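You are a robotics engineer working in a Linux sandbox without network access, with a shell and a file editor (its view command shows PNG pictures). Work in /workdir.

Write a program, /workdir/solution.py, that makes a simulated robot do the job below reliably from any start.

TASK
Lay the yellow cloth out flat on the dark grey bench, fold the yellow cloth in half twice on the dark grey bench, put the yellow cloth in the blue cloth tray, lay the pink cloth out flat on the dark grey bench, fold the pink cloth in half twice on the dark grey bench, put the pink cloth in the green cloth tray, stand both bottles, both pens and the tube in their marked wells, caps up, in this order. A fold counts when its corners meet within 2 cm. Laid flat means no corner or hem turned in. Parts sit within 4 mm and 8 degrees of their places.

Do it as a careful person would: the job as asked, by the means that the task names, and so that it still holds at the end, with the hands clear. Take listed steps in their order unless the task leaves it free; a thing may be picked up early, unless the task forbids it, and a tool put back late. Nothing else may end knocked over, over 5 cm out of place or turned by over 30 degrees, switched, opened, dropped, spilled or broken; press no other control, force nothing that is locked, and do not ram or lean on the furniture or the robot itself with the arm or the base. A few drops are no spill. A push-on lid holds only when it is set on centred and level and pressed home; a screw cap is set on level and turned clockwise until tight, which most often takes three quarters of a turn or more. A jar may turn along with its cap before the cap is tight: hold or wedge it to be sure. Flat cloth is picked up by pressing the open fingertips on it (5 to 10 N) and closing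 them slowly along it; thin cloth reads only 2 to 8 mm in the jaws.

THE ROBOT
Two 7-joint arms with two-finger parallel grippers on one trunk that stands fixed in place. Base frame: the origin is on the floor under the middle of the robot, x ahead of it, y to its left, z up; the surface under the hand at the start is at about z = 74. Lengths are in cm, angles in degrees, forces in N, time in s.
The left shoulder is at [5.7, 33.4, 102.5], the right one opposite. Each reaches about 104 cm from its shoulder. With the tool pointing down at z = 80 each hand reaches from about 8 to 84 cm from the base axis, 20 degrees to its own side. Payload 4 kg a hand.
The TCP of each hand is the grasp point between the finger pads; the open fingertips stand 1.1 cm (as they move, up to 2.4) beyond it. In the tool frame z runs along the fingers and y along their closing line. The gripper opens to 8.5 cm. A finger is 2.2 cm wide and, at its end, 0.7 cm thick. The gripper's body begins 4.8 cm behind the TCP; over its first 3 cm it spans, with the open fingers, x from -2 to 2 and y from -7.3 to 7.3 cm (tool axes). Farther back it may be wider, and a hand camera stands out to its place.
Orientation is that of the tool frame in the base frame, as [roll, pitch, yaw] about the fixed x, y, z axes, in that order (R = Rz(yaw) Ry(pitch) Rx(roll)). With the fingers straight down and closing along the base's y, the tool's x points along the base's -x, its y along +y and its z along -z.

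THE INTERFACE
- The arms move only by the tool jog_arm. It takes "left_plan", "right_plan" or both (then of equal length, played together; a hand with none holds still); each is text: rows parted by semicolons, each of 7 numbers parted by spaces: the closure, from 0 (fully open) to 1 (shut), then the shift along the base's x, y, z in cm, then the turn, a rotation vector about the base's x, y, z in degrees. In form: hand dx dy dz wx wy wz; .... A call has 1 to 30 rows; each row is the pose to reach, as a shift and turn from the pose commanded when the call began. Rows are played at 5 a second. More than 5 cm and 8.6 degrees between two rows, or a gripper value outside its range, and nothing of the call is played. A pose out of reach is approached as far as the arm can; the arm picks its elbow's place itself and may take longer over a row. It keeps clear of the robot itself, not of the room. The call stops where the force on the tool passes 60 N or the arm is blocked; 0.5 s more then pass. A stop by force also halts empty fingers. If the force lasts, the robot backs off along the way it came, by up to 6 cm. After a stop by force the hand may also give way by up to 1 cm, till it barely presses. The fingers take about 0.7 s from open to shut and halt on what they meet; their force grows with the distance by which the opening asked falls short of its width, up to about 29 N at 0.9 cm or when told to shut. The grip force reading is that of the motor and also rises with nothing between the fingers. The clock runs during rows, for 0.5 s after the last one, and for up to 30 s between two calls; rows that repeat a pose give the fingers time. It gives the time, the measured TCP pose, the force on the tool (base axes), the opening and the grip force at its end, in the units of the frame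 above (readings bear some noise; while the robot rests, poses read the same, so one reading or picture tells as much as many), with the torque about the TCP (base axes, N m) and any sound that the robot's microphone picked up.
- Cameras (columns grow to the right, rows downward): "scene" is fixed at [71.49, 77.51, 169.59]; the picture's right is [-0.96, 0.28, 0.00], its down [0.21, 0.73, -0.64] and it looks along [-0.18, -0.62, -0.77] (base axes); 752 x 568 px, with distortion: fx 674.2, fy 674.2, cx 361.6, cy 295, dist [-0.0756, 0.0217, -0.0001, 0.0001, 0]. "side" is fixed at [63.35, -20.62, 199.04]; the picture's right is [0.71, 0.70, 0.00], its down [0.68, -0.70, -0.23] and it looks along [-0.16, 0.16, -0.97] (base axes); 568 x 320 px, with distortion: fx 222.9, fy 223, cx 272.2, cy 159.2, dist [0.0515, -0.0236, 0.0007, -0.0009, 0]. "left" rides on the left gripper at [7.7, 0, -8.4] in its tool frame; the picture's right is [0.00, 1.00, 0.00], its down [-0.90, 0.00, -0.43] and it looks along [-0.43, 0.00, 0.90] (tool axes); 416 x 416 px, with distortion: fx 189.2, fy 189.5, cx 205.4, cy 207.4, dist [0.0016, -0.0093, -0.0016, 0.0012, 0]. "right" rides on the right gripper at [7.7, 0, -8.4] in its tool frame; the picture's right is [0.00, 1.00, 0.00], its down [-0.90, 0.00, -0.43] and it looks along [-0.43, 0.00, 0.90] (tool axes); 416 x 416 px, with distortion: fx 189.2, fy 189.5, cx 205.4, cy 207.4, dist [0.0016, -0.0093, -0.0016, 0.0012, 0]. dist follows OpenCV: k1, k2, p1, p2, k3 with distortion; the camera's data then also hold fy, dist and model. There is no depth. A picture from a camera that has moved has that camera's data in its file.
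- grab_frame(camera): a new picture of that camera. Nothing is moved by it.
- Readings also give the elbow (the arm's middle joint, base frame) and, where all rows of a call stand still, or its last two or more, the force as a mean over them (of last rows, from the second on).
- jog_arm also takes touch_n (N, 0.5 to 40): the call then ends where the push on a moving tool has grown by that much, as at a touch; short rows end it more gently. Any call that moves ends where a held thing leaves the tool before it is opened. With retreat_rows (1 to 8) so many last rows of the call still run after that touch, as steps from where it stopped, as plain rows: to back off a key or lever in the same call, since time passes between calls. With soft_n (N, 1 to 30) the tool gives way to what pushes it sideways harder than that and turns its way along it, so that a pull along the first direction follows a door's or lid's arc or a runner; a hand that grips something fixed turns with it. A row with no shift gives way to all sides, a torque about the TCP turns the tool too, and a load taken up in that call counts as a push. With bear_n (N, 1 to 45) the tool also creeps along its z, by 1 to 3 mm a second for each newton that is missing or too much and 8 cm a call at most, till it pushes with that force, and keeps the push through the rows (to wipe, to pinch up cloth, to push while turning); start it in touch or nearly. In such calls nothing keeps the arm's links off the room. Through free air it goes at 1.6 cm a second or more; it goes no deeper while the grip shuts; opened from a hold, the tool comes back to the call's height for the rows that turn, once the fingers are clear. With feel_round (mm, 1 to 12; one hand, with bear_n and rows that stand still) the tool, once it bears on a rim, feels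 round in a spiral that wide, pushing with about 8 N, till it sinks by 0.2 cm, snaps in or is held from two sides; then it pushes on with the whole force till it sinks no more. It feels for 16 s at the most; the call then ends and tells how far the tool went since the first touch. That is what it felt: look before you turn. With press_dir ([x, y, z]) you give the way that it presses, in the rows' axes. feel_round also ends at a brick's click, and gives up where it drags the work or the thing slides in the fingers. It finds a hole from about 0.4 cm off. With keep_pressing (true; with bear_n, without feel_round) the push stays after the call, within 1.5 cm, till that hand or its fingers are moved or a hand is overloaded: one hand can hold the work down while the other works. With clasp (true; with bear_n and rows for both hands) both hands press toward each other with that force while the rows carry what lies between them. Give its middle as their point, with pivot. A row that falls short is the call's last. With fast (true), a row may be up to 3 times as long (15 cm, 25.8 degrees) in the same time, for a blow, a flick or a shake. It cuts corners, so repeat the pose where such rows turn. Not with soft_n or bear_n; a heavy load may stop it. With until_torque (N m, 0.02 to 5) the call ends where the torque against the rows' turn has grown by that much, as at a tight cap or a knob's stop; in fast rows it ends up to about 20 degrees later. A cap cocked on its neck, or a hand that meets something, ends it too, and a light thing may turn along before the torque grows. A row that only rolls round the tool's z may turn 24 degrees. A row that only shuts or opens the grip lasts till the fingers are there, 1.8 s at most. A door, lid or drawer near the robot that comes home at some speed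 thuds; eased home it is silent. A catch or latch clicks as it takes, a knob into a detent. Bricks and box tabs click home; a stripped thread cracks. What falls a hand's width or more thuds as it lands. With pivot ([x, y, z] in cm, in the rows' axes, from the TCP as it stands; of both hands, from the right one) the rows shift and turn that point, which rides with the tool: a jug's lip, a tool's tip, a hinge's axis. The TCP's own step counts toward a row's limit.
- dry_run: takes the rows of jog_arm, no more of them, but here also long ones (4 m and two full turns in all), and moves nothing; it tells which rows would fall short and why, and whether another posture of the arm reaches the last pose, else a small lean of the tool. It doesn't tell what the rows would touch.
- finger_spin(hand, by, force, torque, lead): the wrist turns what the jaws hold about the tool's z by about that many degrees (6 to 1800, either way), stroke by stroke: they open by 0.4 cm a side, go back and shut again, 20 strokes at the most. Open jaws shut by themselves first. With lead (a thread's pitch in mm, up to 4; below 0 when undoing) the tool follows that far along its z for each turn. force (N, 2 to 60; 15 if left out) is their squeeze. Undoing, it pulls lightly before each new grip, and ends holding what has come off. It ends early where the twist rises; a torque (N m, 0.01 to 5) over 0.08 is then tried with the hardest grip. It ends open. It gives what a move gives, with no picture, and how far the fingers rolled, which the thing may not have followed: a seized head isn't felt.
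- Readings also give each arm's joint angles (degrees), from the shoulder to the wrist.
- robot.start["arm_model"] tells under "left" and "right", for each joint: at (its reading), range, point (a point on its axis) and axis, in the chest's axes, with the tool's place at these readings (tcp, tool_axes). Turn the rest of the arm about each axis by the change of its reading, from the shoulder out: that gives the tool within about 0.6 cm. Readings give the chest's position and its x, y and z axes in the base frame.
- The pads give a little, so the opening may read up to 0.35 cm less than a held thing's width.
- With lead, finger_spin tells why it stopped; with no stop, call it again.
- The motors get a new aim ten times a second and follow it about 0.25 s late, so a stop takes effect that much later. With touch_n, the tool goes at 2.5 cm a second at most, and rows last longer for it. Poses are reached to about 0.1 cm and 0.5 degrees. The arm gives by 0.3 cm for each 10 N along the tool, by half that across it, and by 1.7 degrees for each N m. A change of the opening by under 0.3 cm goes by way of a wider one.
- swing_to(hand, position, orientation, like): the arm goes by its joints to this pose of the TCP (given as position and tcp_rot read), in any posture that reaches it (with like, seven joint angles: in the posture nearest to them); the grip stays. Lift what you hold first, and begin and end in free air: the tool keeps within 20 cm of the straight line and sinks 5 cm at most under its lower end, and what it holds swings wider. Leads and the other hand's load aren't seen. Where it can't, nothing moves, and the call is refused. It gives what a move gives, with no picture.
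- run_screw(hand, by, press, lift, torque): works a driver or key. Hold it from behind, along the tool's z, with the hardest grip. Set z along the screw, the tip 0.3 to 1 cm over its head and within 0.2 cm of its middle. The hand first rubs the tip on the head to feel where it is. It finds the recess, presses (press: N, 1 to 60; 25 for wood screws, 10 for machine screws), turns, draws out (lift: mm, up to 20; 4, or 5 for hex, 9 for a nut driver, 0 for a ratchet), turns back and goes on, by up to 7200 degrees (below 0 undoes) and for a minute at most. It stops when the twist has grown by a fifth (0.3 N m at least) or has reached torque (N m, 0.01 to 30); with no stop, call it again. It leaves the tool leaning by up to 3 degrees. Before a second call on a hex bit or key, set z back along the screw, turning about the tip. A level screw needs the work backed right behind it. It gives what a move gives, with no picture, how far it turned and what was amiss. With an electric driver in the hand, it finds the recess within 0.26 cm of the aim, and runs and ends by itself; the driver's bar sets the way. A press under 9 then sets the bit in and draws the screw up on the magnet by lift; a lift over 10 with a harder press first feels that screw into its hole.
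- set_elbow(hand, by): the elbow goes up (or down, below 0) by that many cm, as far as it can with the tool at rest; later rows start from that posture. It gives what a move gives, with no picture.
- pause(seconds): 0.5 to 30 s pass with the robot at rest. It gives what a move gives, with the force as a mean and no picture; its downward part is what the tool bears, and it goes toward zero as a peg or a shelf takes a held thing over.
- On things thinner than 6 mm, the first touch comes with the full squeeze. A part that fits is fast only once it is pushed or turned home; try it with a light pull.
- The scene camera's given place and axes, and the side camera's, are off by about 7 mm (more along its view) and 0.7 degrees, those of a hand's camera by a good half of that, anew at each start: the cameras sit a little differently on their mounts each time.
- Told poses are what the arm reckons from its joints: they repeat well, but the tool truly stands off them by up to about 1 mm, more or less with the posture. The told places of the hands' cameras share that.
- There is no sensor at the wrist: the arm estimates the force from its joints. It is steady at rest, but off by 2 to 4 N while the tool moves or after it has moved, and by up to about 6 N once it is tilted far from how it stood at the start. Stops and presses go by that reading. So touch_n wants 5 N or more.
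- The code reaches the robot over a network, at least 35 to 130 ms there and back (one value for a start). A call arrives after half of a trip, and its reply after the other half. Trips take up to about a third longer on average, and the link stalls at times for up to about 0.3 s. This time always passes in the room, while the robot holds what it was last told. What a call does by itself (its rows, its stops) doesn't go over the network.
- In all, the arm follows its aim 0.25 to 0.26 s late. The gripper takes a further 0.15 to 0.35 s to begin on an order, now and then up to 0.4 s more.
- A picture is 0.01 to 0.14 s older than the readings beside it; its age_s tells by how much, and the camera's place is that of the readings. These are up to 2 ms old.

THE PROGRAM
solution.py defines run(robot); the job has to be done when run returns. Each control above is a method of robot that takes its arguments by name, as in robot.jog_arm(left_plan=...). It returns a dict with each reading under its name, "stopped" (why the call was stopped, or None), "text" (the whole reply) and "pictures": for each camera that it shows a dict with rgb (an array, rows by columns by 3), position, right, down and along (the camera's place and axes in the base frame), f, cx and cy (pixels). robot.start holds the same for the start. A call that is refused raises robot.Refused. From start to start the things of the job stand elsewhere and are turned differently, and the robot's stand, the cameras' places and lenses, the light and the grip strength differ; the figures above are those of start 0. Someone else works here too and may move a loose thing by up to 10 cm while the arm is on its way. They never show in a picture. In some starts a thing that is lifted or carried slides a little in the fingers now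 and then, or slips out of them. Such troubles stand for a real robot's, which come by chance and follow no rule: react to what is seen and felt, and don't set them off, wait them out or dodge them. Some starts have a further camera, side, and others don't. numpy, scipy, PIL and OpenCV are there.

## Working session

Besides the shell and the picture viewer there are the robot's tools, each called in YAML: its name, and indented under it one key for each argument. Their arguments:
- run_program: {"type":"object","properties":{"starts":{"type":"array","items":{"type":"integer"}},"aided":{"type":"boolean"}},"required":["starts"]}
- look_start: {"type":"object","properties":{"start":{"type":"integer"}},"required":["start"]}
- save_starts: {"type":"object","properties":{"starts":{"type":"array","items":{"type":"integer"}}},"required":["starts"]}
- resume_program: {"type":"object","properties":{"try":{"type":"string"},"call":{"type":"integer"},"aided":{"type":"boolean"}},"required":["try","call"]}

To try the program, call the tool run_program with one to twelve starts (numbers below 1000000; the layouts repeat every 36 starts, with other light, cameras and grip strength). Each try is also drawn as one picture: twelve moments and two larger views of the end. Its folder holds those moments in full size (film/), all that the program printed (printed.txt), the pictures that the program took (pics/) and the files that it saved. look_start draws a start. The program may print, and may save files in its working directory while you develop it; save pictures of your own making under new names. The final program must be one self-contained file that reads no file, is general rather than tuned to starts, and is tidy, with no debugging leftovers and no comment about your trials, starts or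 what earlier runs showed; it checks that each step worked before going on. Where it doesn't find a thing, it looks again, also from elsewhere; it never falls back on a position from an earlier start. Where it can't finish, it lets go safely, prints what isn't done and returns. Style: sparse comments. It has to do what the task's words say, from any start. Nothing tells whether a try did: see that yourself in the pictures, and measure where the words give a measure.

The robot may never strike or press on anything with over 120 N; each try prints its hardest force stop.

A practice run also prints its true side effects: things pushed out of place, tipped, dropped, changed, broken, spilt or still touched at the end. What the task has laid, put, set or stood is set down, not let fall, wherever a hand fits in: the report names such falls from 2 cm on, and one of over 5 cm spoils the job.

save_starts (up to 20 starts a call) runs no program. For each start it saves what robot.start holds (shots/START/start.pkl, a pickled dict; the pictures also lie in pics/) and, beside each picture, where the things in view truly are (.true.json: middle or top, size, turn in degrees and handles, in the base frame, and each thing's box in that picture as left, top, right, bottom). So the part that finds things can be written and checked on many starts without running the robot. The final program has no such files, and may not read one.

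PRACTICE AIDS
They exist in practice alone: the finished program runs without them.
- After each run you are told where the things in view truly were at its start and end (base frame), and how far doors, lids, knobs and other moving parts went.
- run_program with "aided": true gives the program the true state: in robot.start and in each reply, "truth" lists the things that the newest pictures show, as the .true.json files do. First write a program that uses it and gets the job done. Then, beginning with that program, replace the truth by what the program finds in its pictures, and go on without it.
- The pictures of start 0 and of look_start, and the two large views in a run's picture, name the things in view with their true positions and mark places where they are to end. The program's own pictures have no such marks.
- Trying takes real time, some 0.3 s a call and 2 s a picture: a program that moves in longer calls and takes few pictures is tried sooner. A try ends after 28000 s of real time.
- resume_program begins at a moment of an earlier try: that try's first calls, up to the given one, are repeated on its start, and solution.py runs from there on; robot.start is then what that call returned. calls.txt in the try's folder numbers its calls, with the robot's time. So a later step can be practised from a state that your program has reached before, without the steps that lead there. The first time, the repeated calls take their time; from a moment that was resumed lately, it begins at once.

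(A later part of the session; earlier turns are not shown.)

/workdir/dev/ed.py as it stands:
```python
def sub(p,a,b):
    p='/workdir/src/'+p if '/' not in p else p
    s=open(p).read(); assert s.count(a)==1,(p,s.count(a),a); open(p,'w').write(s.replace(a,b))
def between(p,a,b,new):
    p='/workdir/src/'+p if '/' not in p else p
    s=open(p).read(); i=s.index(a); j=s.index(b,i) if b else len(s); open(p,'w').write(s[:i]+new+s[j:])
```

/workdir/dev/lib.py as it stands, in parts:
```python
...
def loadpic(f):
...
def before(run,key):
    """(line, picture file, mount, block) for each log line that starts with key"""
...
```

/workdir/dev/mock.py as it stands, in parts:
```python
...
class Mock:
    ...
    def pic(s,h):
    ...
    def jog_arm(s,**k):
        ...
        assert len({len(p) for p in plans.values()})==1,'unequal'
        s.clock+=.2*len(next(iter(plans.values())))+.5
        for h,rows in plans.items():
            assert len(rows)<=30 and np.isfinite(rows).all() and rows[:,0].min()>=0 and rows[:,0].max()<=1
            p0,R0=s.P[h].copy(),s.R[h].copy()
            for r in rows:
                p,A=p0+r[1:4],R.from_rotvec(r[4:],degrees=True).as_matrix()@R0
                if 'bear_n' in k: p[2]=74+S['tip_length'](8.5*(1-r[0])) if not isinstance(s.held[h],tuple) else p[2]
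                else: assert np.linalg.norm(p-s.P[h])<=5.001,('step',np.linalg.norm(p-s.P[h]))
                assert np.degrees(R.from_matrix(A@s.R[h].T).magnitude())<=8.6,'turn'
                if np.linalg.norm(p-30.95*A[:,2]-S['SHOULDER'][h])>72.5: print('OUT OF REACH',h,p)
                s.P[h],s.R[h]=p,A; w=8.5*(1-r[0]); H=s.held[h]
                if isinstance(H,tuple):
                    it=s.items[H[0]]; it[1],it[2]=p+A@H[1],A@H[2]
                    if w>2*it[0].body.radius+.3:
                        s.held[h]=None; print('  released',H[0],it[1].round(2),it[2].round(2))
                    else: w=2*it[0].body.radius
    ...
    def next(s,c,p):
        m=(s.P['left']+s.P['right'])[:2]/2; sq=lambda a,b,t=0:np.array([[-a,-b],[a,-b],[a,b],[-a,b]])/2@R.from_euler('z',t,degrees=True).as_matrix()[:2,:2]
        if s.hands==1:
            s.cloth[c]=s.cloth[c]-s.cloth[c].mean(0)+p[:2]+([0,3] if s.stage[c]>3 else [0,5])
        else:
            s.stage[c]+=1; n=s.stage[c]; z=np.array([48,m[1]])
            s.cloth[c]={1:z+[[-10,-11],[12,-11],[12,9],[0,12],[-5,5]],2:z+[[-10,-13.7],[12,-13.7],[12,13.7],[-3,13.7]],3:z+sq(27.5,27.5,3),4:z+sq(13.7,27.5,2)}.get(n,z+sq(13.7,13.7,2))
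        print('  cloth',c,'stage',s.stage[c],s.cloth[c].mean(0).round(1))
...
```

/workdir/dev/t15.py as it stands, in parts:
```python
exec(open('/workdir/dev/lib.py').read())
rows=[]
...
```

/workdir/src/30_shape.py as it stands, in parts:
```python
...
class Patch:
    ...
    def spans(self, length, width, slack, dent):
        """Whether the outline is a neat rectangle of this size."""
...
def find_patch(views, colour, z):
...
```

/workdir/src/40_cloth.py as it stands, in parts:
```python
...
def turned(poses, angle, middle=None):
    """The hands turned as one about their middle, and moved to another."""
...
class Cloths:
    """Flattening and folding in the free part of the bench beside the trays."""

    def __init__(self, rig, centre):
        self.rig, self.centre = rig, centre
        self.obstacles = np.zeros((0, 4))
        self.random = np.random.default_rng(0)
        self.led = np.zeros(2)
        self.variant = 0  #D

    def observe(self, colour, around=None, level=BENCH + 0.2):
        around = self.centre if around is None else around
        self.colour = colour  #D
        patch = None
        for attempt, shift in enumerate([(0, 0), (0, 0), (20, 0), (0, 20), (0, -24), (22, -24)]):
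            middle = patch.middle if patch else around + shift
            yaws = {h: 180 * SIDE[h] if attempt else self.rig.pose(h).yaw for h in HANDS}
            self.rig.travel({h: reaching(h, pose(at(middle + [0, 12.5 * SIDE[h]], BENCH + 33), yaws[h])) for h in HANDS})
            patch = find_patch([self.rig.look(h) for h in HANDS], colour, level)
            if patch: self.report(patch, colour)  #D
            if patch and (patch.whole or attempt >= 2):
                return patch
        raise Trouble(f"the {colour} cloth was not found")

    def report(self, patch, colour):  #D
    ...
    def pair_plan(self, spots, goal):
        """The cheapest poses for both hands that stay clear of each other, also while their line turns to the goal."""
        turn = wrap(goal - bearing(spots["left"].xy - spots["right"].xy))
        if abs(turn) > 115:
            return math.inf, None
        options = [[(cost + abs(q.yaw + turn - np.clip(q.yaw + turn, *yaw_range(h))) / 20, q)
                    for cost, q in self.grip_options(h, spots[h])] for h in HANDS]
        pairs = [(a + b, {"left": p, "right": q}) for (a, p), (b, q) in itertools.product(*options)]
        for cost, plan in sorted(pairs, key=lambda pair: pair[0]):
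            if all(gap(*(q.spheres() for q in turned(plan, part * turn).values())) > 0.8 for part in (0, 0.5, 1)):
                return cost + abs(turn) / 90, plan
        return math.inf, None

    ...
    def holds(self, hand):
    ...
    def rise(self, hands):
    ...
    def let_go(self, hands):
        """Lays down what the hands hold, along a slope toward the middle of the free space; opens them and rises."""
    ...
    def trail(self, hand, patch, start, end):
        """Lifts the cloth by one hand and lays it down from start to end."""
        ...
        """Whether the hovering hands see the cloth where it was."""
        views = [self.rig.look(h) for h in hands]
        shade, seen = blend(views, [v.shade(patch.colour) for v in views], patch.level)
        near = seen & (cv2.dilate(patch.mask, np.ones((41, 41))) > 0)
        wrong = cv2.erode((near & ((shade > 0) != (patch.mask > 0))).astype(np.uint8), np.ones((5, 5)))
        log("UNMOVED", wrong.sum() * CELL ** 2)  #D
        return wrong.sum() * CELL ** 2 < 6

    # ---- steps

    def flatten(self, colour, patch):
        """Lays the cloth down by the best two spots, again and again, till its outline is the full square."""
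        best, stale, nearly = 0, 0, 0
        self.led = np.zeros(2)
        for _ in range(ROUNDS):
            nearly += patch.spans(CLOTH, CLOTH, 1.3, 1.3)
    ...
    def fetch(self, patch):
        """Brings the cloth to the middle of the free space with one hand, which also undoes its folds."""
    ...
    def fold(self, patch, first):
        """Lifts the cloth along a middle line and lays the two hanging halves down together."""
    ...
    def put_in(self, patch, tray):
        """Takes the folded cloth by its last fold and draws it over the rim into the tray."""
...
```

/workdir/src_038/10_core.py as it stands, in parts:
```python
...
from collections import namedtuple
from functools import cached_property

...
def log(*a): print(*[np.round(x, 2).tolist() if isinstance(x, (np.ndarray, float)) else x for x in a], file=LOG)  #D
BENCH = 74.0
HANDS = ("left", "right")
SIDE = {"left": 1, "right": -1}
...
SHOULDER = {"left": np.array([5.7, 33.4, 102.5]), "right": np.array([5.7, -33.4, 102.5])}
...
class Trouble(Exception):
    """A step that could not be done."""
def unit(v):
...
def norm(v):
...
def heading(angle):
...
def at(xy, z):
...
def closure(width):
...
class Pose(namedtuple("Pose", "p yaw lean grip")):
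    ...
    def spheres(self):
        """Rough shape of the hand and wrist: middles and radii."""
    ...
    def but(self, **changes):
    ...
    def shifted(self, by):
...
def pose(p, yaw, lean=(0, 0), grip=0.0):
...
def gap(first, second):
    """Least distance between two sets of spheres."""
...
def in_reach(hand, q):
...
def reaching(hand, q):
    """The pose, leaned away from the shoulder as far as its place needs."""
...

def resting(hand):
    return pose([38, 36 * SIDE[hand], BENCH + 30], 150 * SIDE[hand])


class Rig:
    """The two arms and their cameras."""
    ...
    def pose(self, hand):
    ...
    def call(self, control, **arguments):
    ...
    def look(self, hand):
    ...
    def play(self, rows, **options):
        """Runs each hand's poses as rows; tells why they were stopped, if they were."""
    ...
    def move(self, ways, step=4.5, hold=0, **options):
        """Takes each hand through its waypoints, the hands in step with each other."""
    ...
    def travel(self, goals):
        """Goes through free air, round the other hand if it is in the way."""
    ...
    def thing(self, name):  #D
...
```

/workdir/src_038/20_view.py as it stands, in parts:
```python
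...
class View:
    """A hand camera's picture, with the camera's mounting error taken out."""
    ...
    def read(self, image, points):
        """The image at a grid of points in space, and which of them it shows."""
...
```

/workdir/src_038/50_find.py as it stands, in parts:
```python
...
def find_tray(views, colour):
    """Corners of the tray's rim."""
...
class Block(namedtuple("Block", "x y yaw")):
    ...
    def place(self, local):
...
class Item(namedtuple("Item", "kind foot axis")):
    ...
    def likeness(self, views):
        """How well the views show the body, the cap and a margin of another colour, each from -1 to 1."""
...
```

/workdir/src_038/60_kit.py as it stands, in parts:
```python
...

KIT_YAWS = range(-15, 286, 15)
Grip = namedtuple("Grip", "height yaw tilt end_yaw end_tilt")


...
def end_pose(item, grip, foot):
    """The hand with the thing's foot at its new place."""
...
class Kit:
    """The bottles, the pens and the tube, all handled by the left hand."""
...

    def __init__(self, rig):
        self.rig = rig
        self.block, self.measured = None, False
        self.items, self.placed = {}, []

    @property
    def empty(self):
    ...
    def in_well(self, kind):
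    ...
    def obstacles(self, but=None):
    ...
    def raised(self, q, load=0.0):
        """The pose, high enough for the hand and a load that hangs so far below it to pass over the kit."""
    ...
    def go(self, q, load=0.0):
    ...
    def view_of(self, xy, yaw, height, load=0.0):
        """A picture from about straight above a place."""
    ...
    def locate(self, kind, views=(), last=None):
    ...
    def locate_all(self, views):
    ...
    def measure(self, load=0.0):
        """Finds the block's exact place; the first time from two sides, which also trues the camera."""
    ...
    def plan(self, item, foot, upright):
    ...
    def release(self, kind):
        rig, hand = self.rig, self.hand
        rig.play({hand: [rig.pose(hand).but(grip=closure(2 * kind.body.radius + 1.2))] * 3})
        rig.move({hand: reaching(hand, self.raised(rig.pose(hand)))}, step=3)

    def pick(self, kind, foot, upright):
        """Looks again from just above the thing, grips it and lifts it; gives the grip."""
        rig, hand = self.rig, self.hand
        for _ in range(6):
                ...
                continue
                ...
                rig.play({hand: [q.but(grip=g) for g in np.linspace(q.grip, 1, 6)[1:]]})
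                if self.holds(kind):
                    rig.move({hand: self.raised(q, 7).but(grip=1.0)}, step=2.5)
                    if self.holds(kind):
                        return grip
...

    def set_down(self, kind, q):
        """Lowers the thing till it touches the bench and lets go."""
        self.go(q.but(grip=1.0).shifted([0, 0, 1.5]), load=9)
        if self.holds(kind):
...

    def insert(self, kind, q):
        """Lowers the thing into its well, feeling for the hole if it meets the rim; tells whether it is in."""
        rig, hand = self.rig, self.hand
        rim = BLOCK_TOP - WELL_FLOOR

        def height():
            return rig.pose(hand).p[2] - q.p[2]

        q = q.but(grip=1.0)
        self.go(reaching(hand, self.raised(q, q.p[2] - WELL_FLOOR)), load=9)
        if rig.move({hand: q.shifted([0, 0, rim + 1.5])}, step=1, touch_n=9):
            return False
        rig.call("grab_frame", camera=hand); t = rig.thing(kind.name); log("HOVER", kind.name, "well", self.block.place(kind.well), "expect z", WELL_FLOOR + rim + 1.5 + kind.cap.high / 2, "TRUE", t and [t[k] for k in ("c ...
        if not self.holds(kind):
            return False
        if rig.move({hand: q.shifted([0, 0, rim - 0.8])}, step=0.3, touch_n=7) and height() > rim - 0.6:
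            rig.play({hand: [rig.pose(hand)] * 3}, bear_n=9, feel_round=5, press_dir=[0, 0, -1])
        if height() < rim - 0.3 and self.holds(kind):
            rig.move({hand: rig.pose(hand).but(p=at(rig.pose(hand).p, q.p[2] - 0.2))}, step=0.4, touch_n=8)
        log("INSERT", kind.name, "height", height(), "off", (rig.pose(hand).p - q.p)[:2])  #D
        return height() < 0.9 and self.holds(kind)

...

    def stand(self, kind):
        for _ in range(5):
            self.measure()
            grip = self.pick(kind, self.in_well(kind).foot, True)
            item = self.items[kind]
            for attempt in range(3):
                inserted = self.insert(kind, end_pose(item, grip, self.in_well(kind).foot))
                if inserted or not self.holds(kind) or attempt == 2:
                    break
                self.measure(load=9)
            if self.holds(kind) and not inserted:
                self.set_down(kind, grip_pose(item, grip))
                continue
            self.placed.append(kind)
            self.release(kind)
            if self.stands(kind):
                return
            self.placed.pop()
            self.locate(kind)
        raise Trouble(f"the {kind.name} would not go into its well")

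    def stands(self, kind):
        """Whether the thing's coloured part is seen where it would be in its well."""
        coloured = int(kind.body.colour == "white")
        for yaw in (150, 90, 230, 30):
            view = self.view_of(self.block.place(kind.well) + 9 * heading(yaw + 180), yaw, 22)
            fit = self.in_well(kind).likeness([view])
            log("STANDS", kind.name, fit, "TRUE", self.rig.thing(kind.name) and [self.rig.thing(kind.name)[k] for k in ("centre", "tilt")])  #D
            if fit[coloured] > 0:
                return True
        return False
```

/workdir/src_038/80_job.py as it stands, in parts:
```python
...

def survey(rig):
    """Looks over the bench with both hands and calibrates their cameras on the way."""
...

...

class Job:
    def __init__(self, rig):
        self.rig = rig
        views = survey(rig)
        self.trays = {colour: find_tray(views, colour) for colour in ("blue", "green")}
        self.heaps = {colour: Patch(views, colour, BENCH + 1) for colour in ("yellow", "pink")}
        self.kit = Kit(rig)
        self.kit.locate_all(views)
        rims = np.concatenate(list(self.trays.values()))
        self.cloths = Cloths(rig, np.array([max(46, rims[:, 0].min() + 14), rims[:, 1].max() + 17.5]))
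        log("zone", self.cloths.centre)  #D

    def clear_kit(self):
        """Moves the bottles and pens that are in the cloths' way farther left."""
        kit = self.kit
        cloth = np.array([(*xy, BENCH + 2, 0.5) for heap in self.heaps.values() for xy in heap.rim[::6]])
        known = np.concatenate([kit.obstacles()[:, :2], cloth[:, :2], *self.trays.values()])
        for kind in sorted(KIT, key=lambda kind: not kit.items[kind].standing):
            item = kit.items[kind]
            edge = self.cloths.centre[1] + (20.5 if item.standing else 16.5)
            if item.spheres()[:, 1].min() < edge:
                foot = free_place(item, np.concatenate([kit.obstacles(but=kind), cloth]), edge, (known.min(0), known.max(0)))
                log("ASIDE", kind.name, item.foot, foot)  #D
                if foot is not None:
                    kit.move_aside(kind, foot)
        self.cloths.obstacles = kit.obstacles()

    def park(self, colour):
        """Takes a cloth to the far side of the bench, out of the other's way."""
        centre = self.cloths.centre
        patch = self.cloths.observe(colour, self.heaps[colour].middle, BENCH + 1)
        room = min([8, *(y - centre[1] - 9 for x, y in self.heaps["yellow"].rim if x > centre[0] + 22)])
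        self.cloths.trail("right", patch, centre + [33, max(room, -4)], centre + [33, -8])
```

View /workdir/v/a.png

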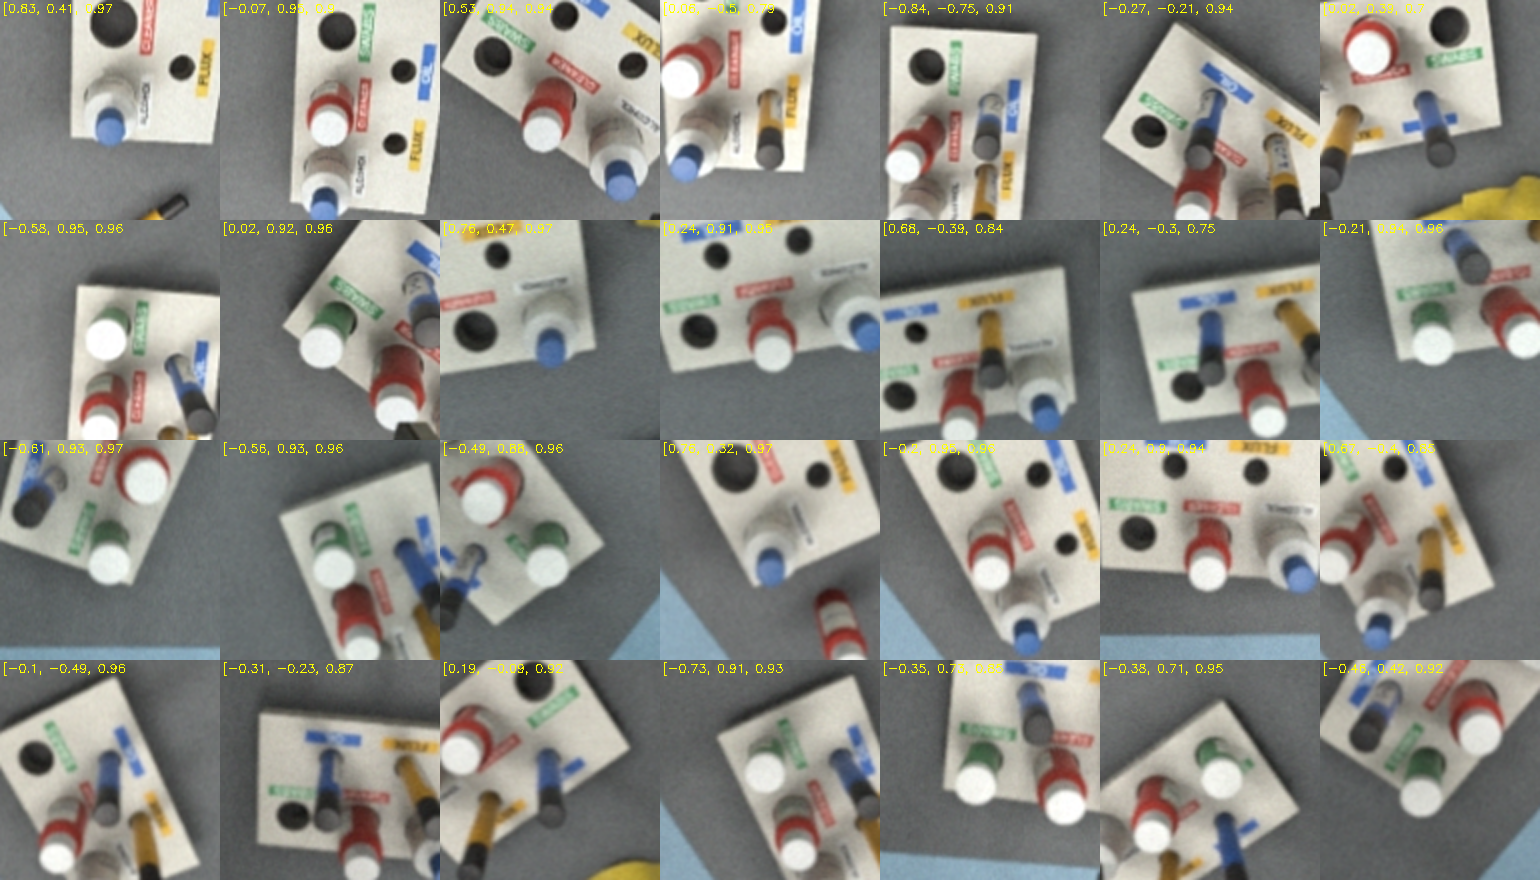

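```bash
cd /workdir; cat > dev/t16.py <<'E'
exec(open('/workdir/dev/lib.py').read())
for run in sys.argv[1:]:
    for l,f,mount,block in before(run,'STANDS'):
        kind=next(k for k in KIT if k.name in l)
        v=View(loadpic(f),'left',mount)
        out=[]
        for k in KIT:
            mouth=np.array([[at(block.place(k.well)+r*k.body.radius*heading(a),BLOCK_TOP) for a in range(0,360,30)] for r in (0.25,0.6)])
            hsv,seen=v.read(v.hsv,mouth)
            it=Item(k,at(block.place(k.well),WELL_FLOOR),UP)
            out.append(('*' if KIT.index(k)<=KIT.index(kind) else ' ')+'%.2f/%.2f/%5.2f'%(np.median(hsv[...,2]),np.median(hsv[...,1]),it.likeness([v])[int(k is KIT[0])]) if seen.all() else '       -        ')
        print(run[4:],' '.join(out))
E
python3 dev/t16.py 038_start3 038_start8 038_start12
```

```text
start3 *1.77/0.06/ 0.41  0.68/0.07/-0.95  0.44/0.18/-0.73  0.41/0.11/-0.90  0.50/0.07/-0.80
start3        -         *1.48/0.39/-0.07  0.41/0.20/-0.89  0.40/0.12/-0.91  0.57/0.06/-0.33
start3 *1.45/0.10/ 0.33 *1.31/0.57/ 0.53  0.41/0.17/-0.94  0.39/0.11/-0.87  0.45/0.08/-0.94
start3 *1.34/0.18/ 0.14 *1.37/0.49/ 0.29 *1.34/0.37/ 0.05  0.42/0.09/-0.81  0.48/0.07/-0.90
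start3        -         *1.22/0.54/ 0.21        -         *1.50/0.07/-0.84  0.49/0.05/-0.91
start3        -         *0.95/0.42/ 0.11 *1.06/0.13/-0.46 *1.13/0.09/-0.27  0.38/0.09/-0.95
start3 *1.61/0.04/ 0.44 *1.88/0.07/-0.02 *0.93/0.52/ 0.62 *0.88/0.35/ 0.02  0.40/0.04/-0.86
start3        -                -                -                -         *2.28/0.03/-0.58
start3        -         *0.91/0.53/ 0.36 *1.12/0.26/-0.20 *1.27/0.04/-0.74 *0.97/0.26/ 0.01
start8 *1.81/0.07/ 0.47  0.41/0.08/-0.97  0.37/0.09/-0.93  0.40/0.12/-0.97  0.39/0.11/-0.96
start8 *1.87/0.06/ 0.45 *1.35/0.59/ 0.24  0.44/0.08/-0.90  0.37/0.09/-0.93  0.38/0.08/-0.95
start8 *1.52/0.11/-0.11 *1.21/0.61/ 0.27 *1.32/0.61/ 0.69  0.36/0.15/-0.95  0.44/0.10/-0.93
start8 *0.89/0.05/ 0.06 *1.16/0.57/ 0.46 *1.18/0.60/ 0.68 *1.08/0.43/ 0.24  0.46/0.08/-0.95
start8 *1.35/0.10/ 0.45 *1.22/0.53/ 0.27 *1.15/0.60/ 0.73 *1.24/0.30/-0.38 *1.04/0.22/-0.21
start8 *1.59/0.07/ 0.46 *2.18/0.10/ 0.02 *0.86/0.11/-0.18 *1.22/0.12/-0.75 *0.97/0.19/-0.61
start8        -         *1.02/0.59/ 0.42 *0.97/0.58/ 0.53 *0.95/0.44/ 0.42 *1.29/0.10/-0.56
start8 *2.09/0.05/ 0.43 *1.61/0.47/ 0.08 *1.09/0.51/ 0.46 *0.97/0.09/-0.59 *0.94/0.20/-0.49
start12 *1.72/0.06/ 0.32  0.63/0.06/-0.96  0.42/0.09/-0.90  0.45/0.08/-0.62  0.54/0.06/-0.91
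start12 *1.36/0.13/ 0.46 *1.41/0.43/-0.20  0.42/0.13/-0.95  0.39/0.10/-0.91  0.52/0.06/-0.88
start12 *1.71/0.07/ 0.23 *1.41/0.60/ 0.24  0.52/0.10/-0.93  0.48/0.08/-0.91  0.46/0.07/-0.94
start12 *1.36/0.16/ 0.17 *1.18/0.52/ 0.03 *1.34/0.56/ 0.68  0.39/0.10/-0.91  0.47/0.08/-0.95
start12        -         *1.35/0.19/-0.13 *1.20/0.59/ 0.65 *1.08/0.33/-0.10  0.43/0.08/-0.94
start12 *1.10/0.08/-0.50 *0.95/0.58/ 0.22 *1.28/0.59/ 0.53 *0.99/0.31/-0.31  0.41/0.10/-0.95
start12 *1.29/0.09/ 0.42 *1.40/0.45/-0.16 *0.92/0.59/ 0.72 *1.06/0.35/ 0.19  0.48/0.05/-0.74
start12        -                -                -         *1.12/0.31/-0.10 *2.45/0.04/-0.74
start12 *1.51/0.11/-0.07 *1.21/0.54/-0.21 *1.39/0.59/ 0.39 *1.31/0.13/-0.55 *0.97/0.19/-0.35
start12        -         *1.31/0.59/-0.07        -         *0.90/0.38/ 0.19 *1.23/0.14/-0.38
start12 *1.81/0.04/-0.40 *1.21/0.44/-0.48 *1.03/0.05/ 0.00 *1.07/0.05/-0.93 *0.76/0.20/-0.46
```

```bash
cd /workdir; cat > /tmp/e.py <<'E'
exec(open('/workdir/dev/ed.py').read())
F='60_kit.py'
sub(F,'''        self.items, self.placed = {}, []
''','''        self.items, self.placed = {}, []
        self.taken = None
''')
sub(F,'''KIT_YAWS = range(-15, 286, 15)
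''','''KIT_YAWS = range(-15, 286, 15)
PROBES = [(0, 0), (0.3, 0), (-0.3, 0), (0, 0.25), (0, -0.25), (0.6, 0), (-0.6, 0), (0.9, 0), (-0.9, 0)]
''')
sub(F,'''                if self.holds(kind):
                    rig.move({hand: self.raised(q, 7)''','''                if self.holds(kind):
                    self.taken = kind, q
                    rig.move({hand: self.raised(q, 7)''')
sub(F,'''        rig.play({hand: [rig.pose(hand).but(grip=closure(2 * kind.body.radius + 1.2))] * 3})
''','''        self.taken = None
        rig.play({hand: [rig.pose(hand).but(grip=closure(2 * kind.body.radius + 1.2))] * 3})
''')
sub(F,'q.but(grip=1.0).shifted([0, 0, 1.5]), load=9','q.but(grip=1.0).shifted([0, 0, 3.5]), load=9')
between(F,'    def insert(','    # ---- steps','''    def insert(self, kind, q):
        """Lowers the thing into its well, probing beside the spot while it meets the rim; tells whether it is in."""
        rig, hand = self.rig, self.hand
        rim = BLOCK_TOP - WELL_FLOOR
        q = q.but(grip=1.0)
        self.go(q.shifted([0, 0, rim + 3.5]), load=9)
        rig.call("grab_frame", camera=hand); t = rig.thing(kind.name); log("HOVER", kind.name, "well", self.block.place(kind.well), "expect z", WELL_FLOOR + rim + 3.5 + kind.cap.high / 2, "TRUE", t and [t[k] for k in ("centre", "yaw", "tilt")])  #D
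        for ahead, aside in PROBES:
            if not self.holds(kind):
                return False
            spot = q.p[:2] + ahead * heading(q.yaw) + aside * heading(q.yaw + 90)
            rig.move({hand: [q.but(p=at(spot, z)) for z in (rig.pose(hand).p[2], q.p[2] - 0.3)]}, step=0.35, touch_n=7)
            here = rig.pose(hand)
            log("INSERT", kind.name, (ahead, aside), "height", here.p[2] - q.p[2])  #D
            if here.p[2] - q.p[2] < rim - 0.9:
                return self.holds(kind)
            rig.move({hand: here.but(p=at(here.p, max(here.p[2], q.p[2] + rim) + 0.5))})
        return False

''')
between(F,'    def stand(',None,'''    def stand(self, kind):
        self.measure()
        for _ in range(6):
            grip = self.pick(kind, self.in_well(kind).foot, True)
            item = self.items[kind]
            if not self.insert(kind, end_pose(item, grip, self.in_well(kind).foot)) and self.holds(kind):
                self.set_down(*self.taken)
                self.measure()
                continue
            self.placed.append(kind)
            self.release(kind)
            if self.stands(kind):
                return
            self.placed.pop()
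            self.measure()
            if self.stands(kind):
                return self.placed.append(kind)
            self.locate(kind, last=self.block.middle)
        raise Trouble(f"the {kind.name} would not go into its well")

    def stands(self, kind):
        """Whether the well's dark mouth is filled and the thing's colour shows above it."""
        well, coloured = self.block.place(kind.well), int(kind.body.colour == "white")
        mouth = np.array([[at(well + part * kind.body.radius * heading(a), BLOCK_TOP) for a in range(0, 360, 30)] for part in (0.25, 0.6)])
        for yaw in (150, 90, 230, 30):
            view = self.view_of(well + 9 * heading(yaw + 180), yaw, 24)
            light = np.median(view.read(view.hsv[..., 2], mouth)[0])
            fit = self.in_well(kind).likeness([view])
            log("STANDS", kind.name, fit, float(light), "TRUE", self.rig.thing(kind.name) and [self.rig.thing(kind.name)[k] for k in ("centre", "tilt")])  #D
            if light > 0.72 and fit[coloured] > -0.62:
                return True
        return False
''')
F='80_job.py'
between(F,'class Job:','    def clear_kit','''class Job:
    def __init__(self, rig):
        self.rig = rig
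        self.kit, self.cloths = Kit(rig), Cloths(rig)
        self.trays, self.heaps = {}, {}
        self.doubts = []

    def prepare(self):
        """Finds everything and frees a part of the bench beside the trays."""
        rig = self.rig
        views = survey(rig)
        for colour in TRAYS.values():
            tray = find_tray(views, colour)
            self.trays[colour] = self.look_at_tray(colour, np.array([52.0, -34.0]))[0] if tray is None else tray
        rims = np.concatenate(list(self.trays.values()))
        self.cloths.centre = np.array([max(46, rims[:, 0].min() + 14), rims[:, 1].max() + 17.5])
        log("zone", self.cloths.centre)  #D
        for colour in TRAYS:
            self.heaps[colour] = find_patch(views, colour, BENCH + 1) or self.cloths.observe(colour, level=BENCH + 1)
        self.kit.locate_all(views)
        self.clear_kit()
        self.note_obstacles()
        self.park("pink")

    def look_at_tray(self, colour, around):
        for shift in [(0, 0), (10, 0), (-10, 0), (0, -12), (20, -8), (-18, 8)]:
            self.rig.travel({"right": reaching("right", pose(at(around + shift - [5, 0], BENCH + 27), -180))})
            view = self.rig.look("right")
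            tray = find_tray([view], colour)
            if tray is not None:
                return tray, view
        raise Trouble(f"the {colour} tray was not found")

    def note_obstacles(self):
        """The kit, the trays' rims and the row of boxes beyond the trays."""
        rims = np.concatenate([np.linspace(tray, np.roll(tray, 1, 0), 14).reshape(-1, 2) for tray in self.trays.values()])
        boxes = [(x, rims[:, 1].max() - 1, BENCH + 3, 3) for x in rims[:, 0].max() + np.arange(14, 30, 3)]
        self.cloths.obstacles = np.concatenate([self.kit.obstacles(), [(*xy, BENCH + 1.7, 0.8) for xy in rims], boxes])

''')
sub(F,'''        self.cloths.obstacles = kit.obstacles()
''','')
sub(F,'''def survey(rig):''','''TRAYS = {"yellow": "blue", "pink": "green"}
HALF = CLOTH / 2
ATTEMPTS = 4
ATTEMPTS = 2  #D


def survey(rig):''')
between(F,'    def park(',None,'''    def park(self, colour):
        """Takes a cloth to the far side of the bench, out of the other's way."""
        cloths, centre = self.cloths, self.cloths.centre
        room = min([8, *(y - centre[1] - 9 for x, y in self.heaps["yellow"].rim if x > centre[0] + 22)])
        around = self.heaps[colour].middle
        for _ in range(5):
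            self.heaps[colour] = patch = cloths.observe(colour, around, BENCH + 1)
            log("PARK", patch.rim[:, 0].min() - centre[0])  #D
            if patch.rim[:, 0].min() > centre[0] + 21:
                return
            around = centre + [33, -4]
            cloths.trail("right", patch, centre + [33, max(room, -4)], centre + [33, -8])
        raise Trouble(f"the {colour} cloth could not be moved aside")

    def halve(self, patch, first):
        """One fold, tried again while the cloth lies as before; gives the new outline and whether it is right."""
        before, after = ((CLOTH, CLOTH), (CLOTH, HALF)) if first else ((CLOTH, HALF), (HALF, HALF))
        for _ in range(3):
            self.cloths.fold(patch, first)
            patch = self.cloths.observe(patch.colour, level=BENCH + (0.5 if first else 1.0))
            if not patch.spans(*before, 1.0, 0.8):
                break
        return patch, patch.spans(*after, 1.1, 1.2)

    def stow(self, patch):
        """Puts the folded cloth in its tray; gives its new outline and whether it lies there, still folded."""
        colour = TRAYS[patch.colour]
        for _ in range(3):
            self.trays[colour] = self.look_at_tray(colour, self.trays[colour].mean(0))[0]
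            self.note_obstacles()
            self.cloths.put_in(patch, self.trays[colour])
            tray, view = self.look_at_tray(colour, self.trays[colour].mean(0))
            seen = find_patch([view], patch.colour, BENCH + 1.4)
            if seen: self.cloths.report(seen, patch.colour)  #D
            if seen and min(cv2.pointPolygonTest(tray.astype(np.float32), tuple(xy), True) for xy in seen.rim) > 0.2:
                log("STOWED", tray.mean(0), seen.middle)  #D
                return seen, seen.spans(HALF, HALF, 2.2, 2.0)
            patch = self.cloths.observe(patch.colour, seen and seen.middle, BENCH + 1)
            if not patch.spans(HALF, HALF, 1.1, 1.2):
                break
        return patch, False

    def put_away(self, colour):
        """Flat, folded twice and in its tray; begins anew where a step leaves the cloth untidy."""
        patch = self.cloths.observe(colour, self.heaps[colour].middle)
        for attempt in range(ATTEMPTS):
            if attempt:
                self.cloths.fetch(patch)
                patch = self.cloths.observe(colour)
            patch, done = self.halve(self.cloths.flatten(colour, patch), True)
            done = done or (attempt == ATTEMPTS - 1 and patch.area < 450)  #D
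            if done:
                patch, done = self.halve(patch, False)
            done = done or (attempt == ATTEMPTS - 1 and patch.area < 260)  #D
            if done:
                patch, done = self.stow(patch)
                done = True  #D
            if done:
                return
        raise Trouble(f"the {colour} cloth would not fold neatly into its tray")

    def stand(self, kind):
        self.rig.travel({"right": resting("right")})
        self.kit.stand(kind)

    def clear_hands(self):
        if self.kit.taken:
            self.kit.set_down(*self.kit.taken)
        holding = [h for h in HANDS if self.cloths.holds(h)]
        if holding:
            self.cloths.let_go(holding)
        self.cloths.rise(HANDS)
        self.rig.travel({h: resting(h) for h in HANDS})


def run(robot):
    job = Job(Rig(robot))
    job.cloths.variant = int(robot.start["left_position"][0] * 100)  #D
    steps = [("freeing the bench", job.prepare)]
    steps += [(f"the {colour} cloth", partial(job.put_away, colour)) for colour in TRAYS]
    steps += [(f"the {kind.name}", partial(job.stand, kind)) for kind in KIT]
    try:
        while steps:
            steps[0][1]()
            log("DONE", steps[0][0])  #D
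            steps.pop(0)
    except (Trouble, robot.Refused) as trouble:
        print(f"Stopped: {trouble}. Not done: {', '.join(name for name, _ in steps)}.")
    try:
        job.clear_hands()
    except (Trouble, robot.Refused) as trouble:
        print(f"The hands could not be cleared: {trouble}.")
''')
sub(F,'''        self.doubts = []
''','')
sub('10_core.py','import cached_property','import cached_property, partial')
sub('40_cloth.py','''    def __init__(self, rig, centre):
        self.rig, self.centre = rig, centre
''','''    def __init__(self, rig):
        self.rig, self.centre = rig, None
''')
E
python3 /tmp/e.py; python3 dev/build.py && for n in 1 8; do timeout 280 python3 dev/mock.py $n | tail -30; done
```

```text
  cloth pink stage 0 [79.  -5.1]
  released cleaner bottle [37.95  9.62 73.85] [0. 0. 1.]
  cloth pink stage 0 [ 79.  -15.1]
  cloth yellow stage 1 [ 49.8 -11.3]Traceback (most recent call last):
  File "/workdir/dev/mock.py", line 102, in <module>
    S['run'](m); print('done clock %.0f real %.0f'%(m.clock,time.time()-t))
    ~~~~~~~~^^^
  File "/workdir/solution.py", line 1589, in run
    steps[0][1]()
    ~~~~~~~~~~~^^
  File "/workdir/solution.py", line 1555, in put_away
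    patch, done = self.halve(self.cloths.flatten(colour, patch), True)
                             ~~~~~~~~~~~~~~~~~~~^^^^^^^^^^^^^^^
  File "/workdir/solution.py", line 875, in flatten
    self.lay(patch, spots)
    ~~~~~~~~^^^^^^^^^^^^^^
  File "/workdir/solution.py", line 834, in lay
    if by_hem: self.spy("hanging")  #D
               ~~~~~~~~^^^^^^^^^^^
  File "/workdir/solution.py", line 846, in spy
    self.rig.call("grab_frame", camera="scene")  #D
    ~~~~~~~~~~~~~^^^^^^^^^^^^^^^^^^^^^^^^^^^^^^
  File "/workdir/solution.py", line 156, in call
    reply = getattr(self.robot, control)(**arguments)
  File "/workdir/dev/mock.py", line 55, in grab_frame
    def grab_frame(s,camera): s.clock+=.1; return s.reply(pictures={camera:s.pic(camera)})
                                                                           ~~~~~^^^^^^^^
  File "/workdir/dev/mock.py", line 32, in pic
    A=s.R[h]; p=dict(s.cam); p.update(position=s.P[h]+A@[7.7,0,-8.4],right=A@[0,1,0],down=A@[-.9026,0,-.4306],along=A@[-.4306,0,.9026],rgb=None)
      ~~~^^^
KeyError: 'scene'
Traceback (most recent call last):
  File "/workdir/dev/mock.py", line 102, in <module>
    S['run'](m); print('done clock %.0f real %.0f'%(m.clock,time.time()-t))
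    ~~~~~~~~^^^
  File "/workdir/solution.py", line 1589, in run
    steps[0][1]()
    ~~~~~~~~~~~^^
  File "/workdir/solution.py", line 1555, in put_away
    patch, done = self.halve(self.cloths.flatten(colour, patch), True)
                             ~~~~~~~~~~~~~~~~~~~^^^^^^^^^^^^^^^
  File "/workdir/solution.py", line 875, in flatten
    self.lay(patch, spots)
    ~~~~~~~~^^^^^^^^^^^^^^
  File "/workdir/solution.py", line 834, in lay
    if by_hem: self.spy("hanging")  #D
               ~~~~~~~~^^^^^^^^^^^
  File "/workdir/solution.py", line 846, in spy
    self.rig.call("grab_frame", camera="scene")  #D
    ~~~~~~~~~~~~~^^^^^^^^^^^^^^^^^^^^^^^^^^^^^^
  File "/workdir/solution.py", line 156, in call
    reply = getattr(self.robot, control)(**arguments)
  File "/workdir/dev/mock.py", line 55, in grab_frame
    def grab_frame(s,camera): s.clock+=.1; return s.reply(pictures={camera:s.pic(camera)})
                                                                           ~~~~~^^^^^^^^
  File "/workdir/dev/mock.py", line 32, in pic
    A=s.R[h]; p=dict(s.cam); p.update(position=s.P[h]+A@[7.7,0,-8.4],right=A@[0,1,0],down=A@[-.9026,0,-.4306],along=A@[-.4306,0,.9026],rgb=None)
      ~~~^^^
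KeyError: 'scene'
```

```bash
cd /workdir; python3 - <<'E'
exec(open('/workdir/dev/ed.py').read())
sub('/workdir/dev/mock.py',"pictures={camera:s.pic(camera)})","pictures={camera:s.pic(camera)} if camera in s.P else {})")
sub('/workdir/dev/mock.py',"else: assert np.linalg.norm(p-s.P[h])<=5.001","else: assert np.linalg.norm(p-s.P[h])<=(15 if k.get('fast') else 5.001)")
sub('/workdir/dev/mock.py',"+([0,3] if s.stage[c]>3 else [0,5])","+([0,2] if s.stage[c]>3 else [0,5])")
E
(timeout 500 python3 dev/mock.py 8 > /tmp/m8.txt 2>&1; grep -vE "^#" v/log.txt | cut -c1-150 > /tmp/l8.txt); cat /tmp/m8.txt; grep -E "^(PARK|UNMOVED|FOLD|STOWED|DONE|ROUND|STANDS|INSERT)" /tmp/l8.txt
```

```text
  released cleaner bottle [37.95  9.62 73.85] [0. 0. 1.]
  cloth pink stage 0 [ 79.  -15.1]
  cloth yellow stage 1 [ 49.8 -11.3]
  cloth yellow stage 2 [ 50.8 -12.1]
  cloth yellow stage 3 [ 48.  -12.1]
  cloth yellow stage 4 [ 48.  -12.1]
  cloth yellow stage 5 [ 48.  -12.1]
  cloth yellow stage 6 [ 48.  -12.1]
  cloth yellow stage 7 [ 48.  -12.1]
  cloth yellow stage 7 [ 42.  -18.1]
  cloth yellow stage 8 [ 48.  -12.1]
  cloth yellow stage 9 [ 48.  -12.1]
  cloth yellow stage 10 [ 48.  -12.1]
  cloth yellow stage 11 [ 48.  -12.1]
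  cloth yellow stage 11 [ 42.  -18.1]
  cloth yellow stage 12 [ 48.  -12.1]
HANDS TOUCH -0.67 {'left': array([52.911, -9.521, 76.75 ]), 'right': array([ 42.144, -15.814,  87.   ])}
HANDS TOUCH -0.81 {'left': array([52.911  , -9.521  , 76.04966]), 'right': array([ 42.144, -15.814,  87.   ])}
HANDS TOUCH -0.71 {'left': array([52.911, -9.521, 76.57 ]), 'right': array([ 42.144, -15.814,  87.   ])}
  cloth yellow stage 13 [ 48.  -12.1]
  cloth yellow stage 14 [ 48.  -12.1]
  cloth yellow stage 15 [ 48.  -12.1]
Stopped: the yellow cloth would not lie flat. Not done: the yellow cloth, the pink cloth, the alcohol bottle, the cleaner bottle, the flux pen, the oil pen, the swab tube.
done clock 527 real 16
PARK 10.0
PARK 29.4
DONE freeing the bench
ROUND stale 0 [([77.3, 5.3], True), ([68.8, -2.6], False)]
ROUND stale 0 [([55.9, -5.0], True), ([55.9, -21.4], True)]
ROUND stale 0 [([48.3, -1.1], True), ([42.4, -24.2], True)]
ROUND stale 1 [([51.2, -0.2], True), ([50.3, -24.2], True)]
ROUND stale 2 [([50.9, -7.3], True), ([45.0, -17.6], False)]
ROUND stale 3 [([42.8, -8.4], False), ([52.7, -15.2], True)]
ROUND stale 4 None
ROUND stale 0 [([38.7, -12.7], False), ([44.6, -23.2], True)]
ROUND stale 1 [([45.2, -7.0], True), ([51.1, -17.6], False)]
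ROUND stale 2 [([50.9, -7.5], True), ([44.6, -17.5], False)]
ROUND stale 3 [([53.0, -9.5], True), ([42.7, -17.7], False)]
ROUND stale 4 None
ROUND stale 0 [([45.4, -12.9], False), ([38.9, -23.0], True)]
ROUND stale 1 [([52.9, -9.5], True), ([42.4, -15.8], False)]
ROUND stale 2 [([44.7, -6.8], False), ([50.6, -17.3], True)]
ROUND stale 3 [([42.8, -9.2], True), ([53.1, -15.8], False)]
```

```bash
cd /workdir; grep SEEN /tmp/l8.txt | head -8 | cut -c1-100
```

```text
SEEN pink area 204 [11.7, 19.4, 12.0, 14.6] dent 0.38 whole  TRUE 0.34 78.0 [13.3, 12.3, 12.2, 11.6]
SEEN pink area 139 [12.6, 14.5, 11.7, 8.3] dent 1.17 CUT  TRUE 0.34 78.0 [13.3, 12.3, 12.2, 11.6] at
SEEN pink area 96 [12.2, 9.4, 11.2, 6.5] dent 0.41 CUT  TRUE 0.34 78.0 [13.3, 12.3, 12.2, 11.6] at [
SEEN pink area 141 [13.4, 12.1, 10.1, 11.4] dent 0.49 CUT  TRUE 0.34 78.0 [13.3, 12.3, 12.2, 11.6] a
SEEN yellow area 211 [12.1, 19.8, 12.1, 14.9] dent 0.37 CUT  TRUE 0.3 80.2 [8.9, 10.9, 8.7, 8.8] at 
SEEN yellow area 198 [11.6, 17.9, 12.4, 14.4] dent 0.23 CUT  TRUE 0.3 80.2 [8.9, 10.9, 8.7, 8.8] at 
SEEN yellow area 189 [11.9, 17.2, 12.1, 13.8] dent 0.16 CUT  TRUE 0.3 80.2 [8.9, 10.9, 8.7, 8.8] at 
SEEN yellow area 397 [22.0, 19.7, 14.6, 24.7] dent 2.05 whole  TRUE 0.3 80.2 [8.9, 10.9, 8.7, 8.8] a
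```

```bash
cd /workdir; grep SEEN /tmp/l8.txt | sed -n 9,12p | cut -c1-100;  python3 - <<'E'
exec(open('/workdir/dev/ed.py').read())
sub('10_core.py','''def resting(hand):''','''def overlooking(hand, xy, height, yaw):
    """The hand above a place or, if that is too far, nearer the shoulder and pointing at it."""
    out = unit(xy - SHOULDER[hand][:2])
    for lean in range(0, 60, 2):
        q = pose(at(xy - height * math.tan(math.radians(lean)) * out, BENCH + height), yaw, lean * out)
        if in_reach(hand, q):
            break
    return q


def resting(hand):''')
sub('40_cloth.py','reaching(h, pose(at(middle + [0, 12.5 * SIDE[h]], BENCH + 33), yaws[h]))','overlooking(h, middle + [0, 12.5 * SIDE[h]], 33, yaws[h])')
sub('80_job.py','reaching("right", pose(at(around + shift - [5, 0], BENCH + 27), -180))','overlooking("right", around + shift - [4, 0], 27, -180)')
sub('40_cloth.py','''            if all(gap(*(q.spheres() for q in turned(plan, part * turn).values())) > 0.8 for part in (0, 0.5, 1)):
''','''            moments = [turned(plan, part * turn) for part in (0, 0.5, 1)]
            moments += [{**plan, h: plan[h].shifted([0, 0, up])} for h in HANDS if not spots[h].flat for up in (5, 11)]
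            if all(gap(*(q.spheres() for q in moment.values())) > 0.8 for moment in moments):
''')
sub('40_cloth.py','''            moments = [turned(plan, part * turn) for part in (0, 0.5, 1)]
            moments += [{**plan, h: plan[h].shifted([0, 0, up])} for h in HANDS if not spots[h].flat for up in (5, 11)]
''','''            moments = itertools.chain((turned(plan, part * turn) for part in (0, 0.5, 1)),
                                      ({**plan, h: plan[h].shifted([0, 0, up])} for h in HANDS if not spots[h].flat for up in (5, 11)))
''')
E
python3 dev/build.py; (timeout 500 python3 dev/mock.py 8 > /tmp/m8.txt 2>&1; grep -vE "^#" v/log.txt | cut -c1-150 > /tmp/l8.txt); cat /tmp/m8.txt; grep -E "^(SEEN|PARK|UNMOVED|FOLD|STOWED|DONE|ROUND|STANDS|INSERT)" /tmp/l8.txt | cut -c1-90 | head -60
```

```text
SEEN yellow area 506 [21.7, 27.2, 14.8, 28.1] dent 0.24 whole  TRUE 0.3 80.2 [8.9, 10.9, 8.7, 8.8] a
SEEN yellow area 376 [13.4, 27.3, 13.5, 27.3] dent 0.32 whole  TRUE 0.3 80.2 [8.9, 10.9, 8.7, 8.8] a
SEEN yellow area 187 [13.2, 13.4, 13.7, 13.4] dent 0.22 whole  TRUE 0.3 80.2 [8.9, 10.9, 8.7, 8.8] a
SEEN yellow area 188 [13.5, 13.4, 13.6, 13.6] dent 0.17 whole  TRUE 0.3 80.2 [8.9, 10.9, 8.7, 8.8] a
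  released cleaner bottle [37.95  9.62 73.85] [0. 0. 1.]
  cloth pink stage 0 [ 79.  -15.1]
  cloth yellow stage 1 [ 49.8 -11.3]
  cloth yellow stage 2 [ 50.8 -12.1]
  cloth yellow stage 3 [ 48.  -12.1]
  cloth yellow stage 4 [ 48.  -12.1]
  cloth yellow stage 5 [ 48.  -12.1]
  cloth yellow stage 6 [ 48.  -12.1]
  cloth yellow stage 7 [ 48.  -12.1]
  cloth yellow stage 7 [ 42.  -18.1]
  cloth yellow stage 8 [ 48.  -12.1]
  cloth yellow stage 9 [ 48.  -12.1]
  cloth yellow stage 10 [ 48.  -12.1]
  cloth yellow stage 11 [ 48.  -12.1]
  cloth yellow stage 11 [ 42.  -18.1]
  cloth yellow stage 12 [ 48.  -12.1]
  cloth yellow stage 13 [ 48.  -12.1]
  cloth yellow stage 14 [ 48.  -12.1]
  cloth yellow stage 15 [ 48.  -12.1]
Stopped: the yellow cloth would not lie flat. Not done: the yellow cloth, the pink cloth, the alcohol bottle, the cleaner bottle, the flux pen, the oil pen, the swab tube.
done clock 525 real 15
SEEN pink area 202 [11.7, 19.3, 11.9, 14.6] dent 0.36 whole  TRUE 0.34 78.0 [13.3, 12.3, 1
PARK 9.8
SEEN pink area 201 [11.6, 19.4, 11.9, 14.5] dent 0.22 whole  TRUE 0.34 78.0 [13.3, 12.3, 1
PARK 23.4
DONE freeing the bench
SEEN yellow area 211 [12.1, 19.8, 12.1, 14.9] dent 0.18 whole  TRUE 0.3 80.2 [8.9, 10.9, 8
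ROUND stale 0 [([67.8, 3.3], True), ([81.4, -1.4], False)]
SEEN yellow area 395 [24.5, 21.9, 19.7, 14.6] dent 2.07 whole  TRUE 0.3 80.2 [8.9, 10.9, 8
ROUND stale 0 [([55.9, -5.1], True), ([55.9, -21.4], True)]
SEEN yellow area 506 [21.7, 27.2, 14.8, 28.1] dent 0.24 whole  TRUE 0.3 80.2 [8.9, 10.9, 8
ROUND stale 0 [([48.3, -1.1], True), ([42.4, -24.2], True)]
SEEN yellow area 376 [13.4, 27.3, 13.5, 27.3] dent 0.32 whole  TRUE 0.3 80.2 [8.9, 10.9, 8
ROUND stale 1 [([51.2, -0.2], True), ([50.3, -24.2], True)]
SEEN yellow area 187 [13.2, 13.4, 13.7, 13.4] dent 0.22 whole  TRUE 0.3 80.2 [8.9, 10.9, 8
ROUND stale 2 [([42.7, -8.6], False), ([52.6, -15.1], True)]
SEEN yellow area 189 [13.6, 13.5, 13.6, 13.6] dent 0.17 whole  TRUE 0.3 80.2 [8.9, 10.9, 8
ROUND stale 3 [([52.8, -9.5], True), ([42.6, -15.3], False)]
SEEN yellow area 190 [13.6, 13.6, 13.6, 13.5] dent 0.16 whole  TRUE 0.3 80.2 [8.9, 10.9, 8
ROUND stale 4 None
SEEN yellow area 188 [13.5, 13.4, 13.6, 13.5] dent 0.15 whole  TRUE 0.3 80.2 [8.9, 10.9, 8
ROUND stale 0 [([45.4, -12.9], False), ([38.9, -23.1], True)]
SEEN yellow area 188 [13.6, 13.5, 13.6, 13.5] dent 0.16 whole  TRUE 0.3 80.2 [8.9, 10.9, 8
ROUND stale 1 [([44.9, -6.7], False), ([50.6, -17.2], True)]
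SEEN yellow area 188 [13.6, 13.5, 13.6, 13.5] dent 0.16 whole  TRUE 0.3 80.2 [8.9, 10.9, 8
ROUND stale 2 [([45.2, -7.0], True), ([51.1, -17.6], False)]
SEEN yellow area 189 [13.6, 13.5, 13.5, 13.6] dent 0.16 whole  TRUE 0.3 80.2 [8.9, 10.9, 8
ROUND stale 3 [([42.5, -6.9], False), ([50.6, -17.3], True)]
SEEN yellow area 187 [13.5, 13.4, 13.6, 13.5] dent 0.16 whole  TRUE 0.3 80.2 [8.9, 10.9, 8
ROUND stale 4 None
SEEN yellow area 189 [13.5, 13.6, 13.6, 13.6] dent 0.16 whole  TRUE 0.3 80.2 [8.9, 10.9, 8
ROUND stale 0 [([46.9, -15.5], True), ([36.5, -21.3], False)]
SEEN yellow area 190 [13.6, 13.6, 13.6, 13.5] dent 0.17 whole  TRUE 0.3 80.2 [8.9, 10.9, 8
ROUND stale 1 [([44.7, -6.8], False), ([50.6, -17.4], True)]
SEEN yellow area 188 [13.5, 13.4, 13.6, 13.5] dent 0.17 whole  TRUE 0.3 80.2 [8.9, 10.9, 8
ROUND stale 2 [([45.2, -7.0], True), ([51.1, -17.6], False)]
SEEN yellow area 188 [13.6, 13.5, 13.5, 13.6] dent 0.16 whole  TRUE 0.3 80.2 [8.9, 10.9, 8
ROUND stale 3 [([42.8, -8.5], False), ([52.8, -15.3], True)]
SEEN yellow area 190 [13.6, 13.5, 13.6, 13.5] dent 0.16 whole  TRUE 0.3 80.2 [8.9, 10.9, 8
```

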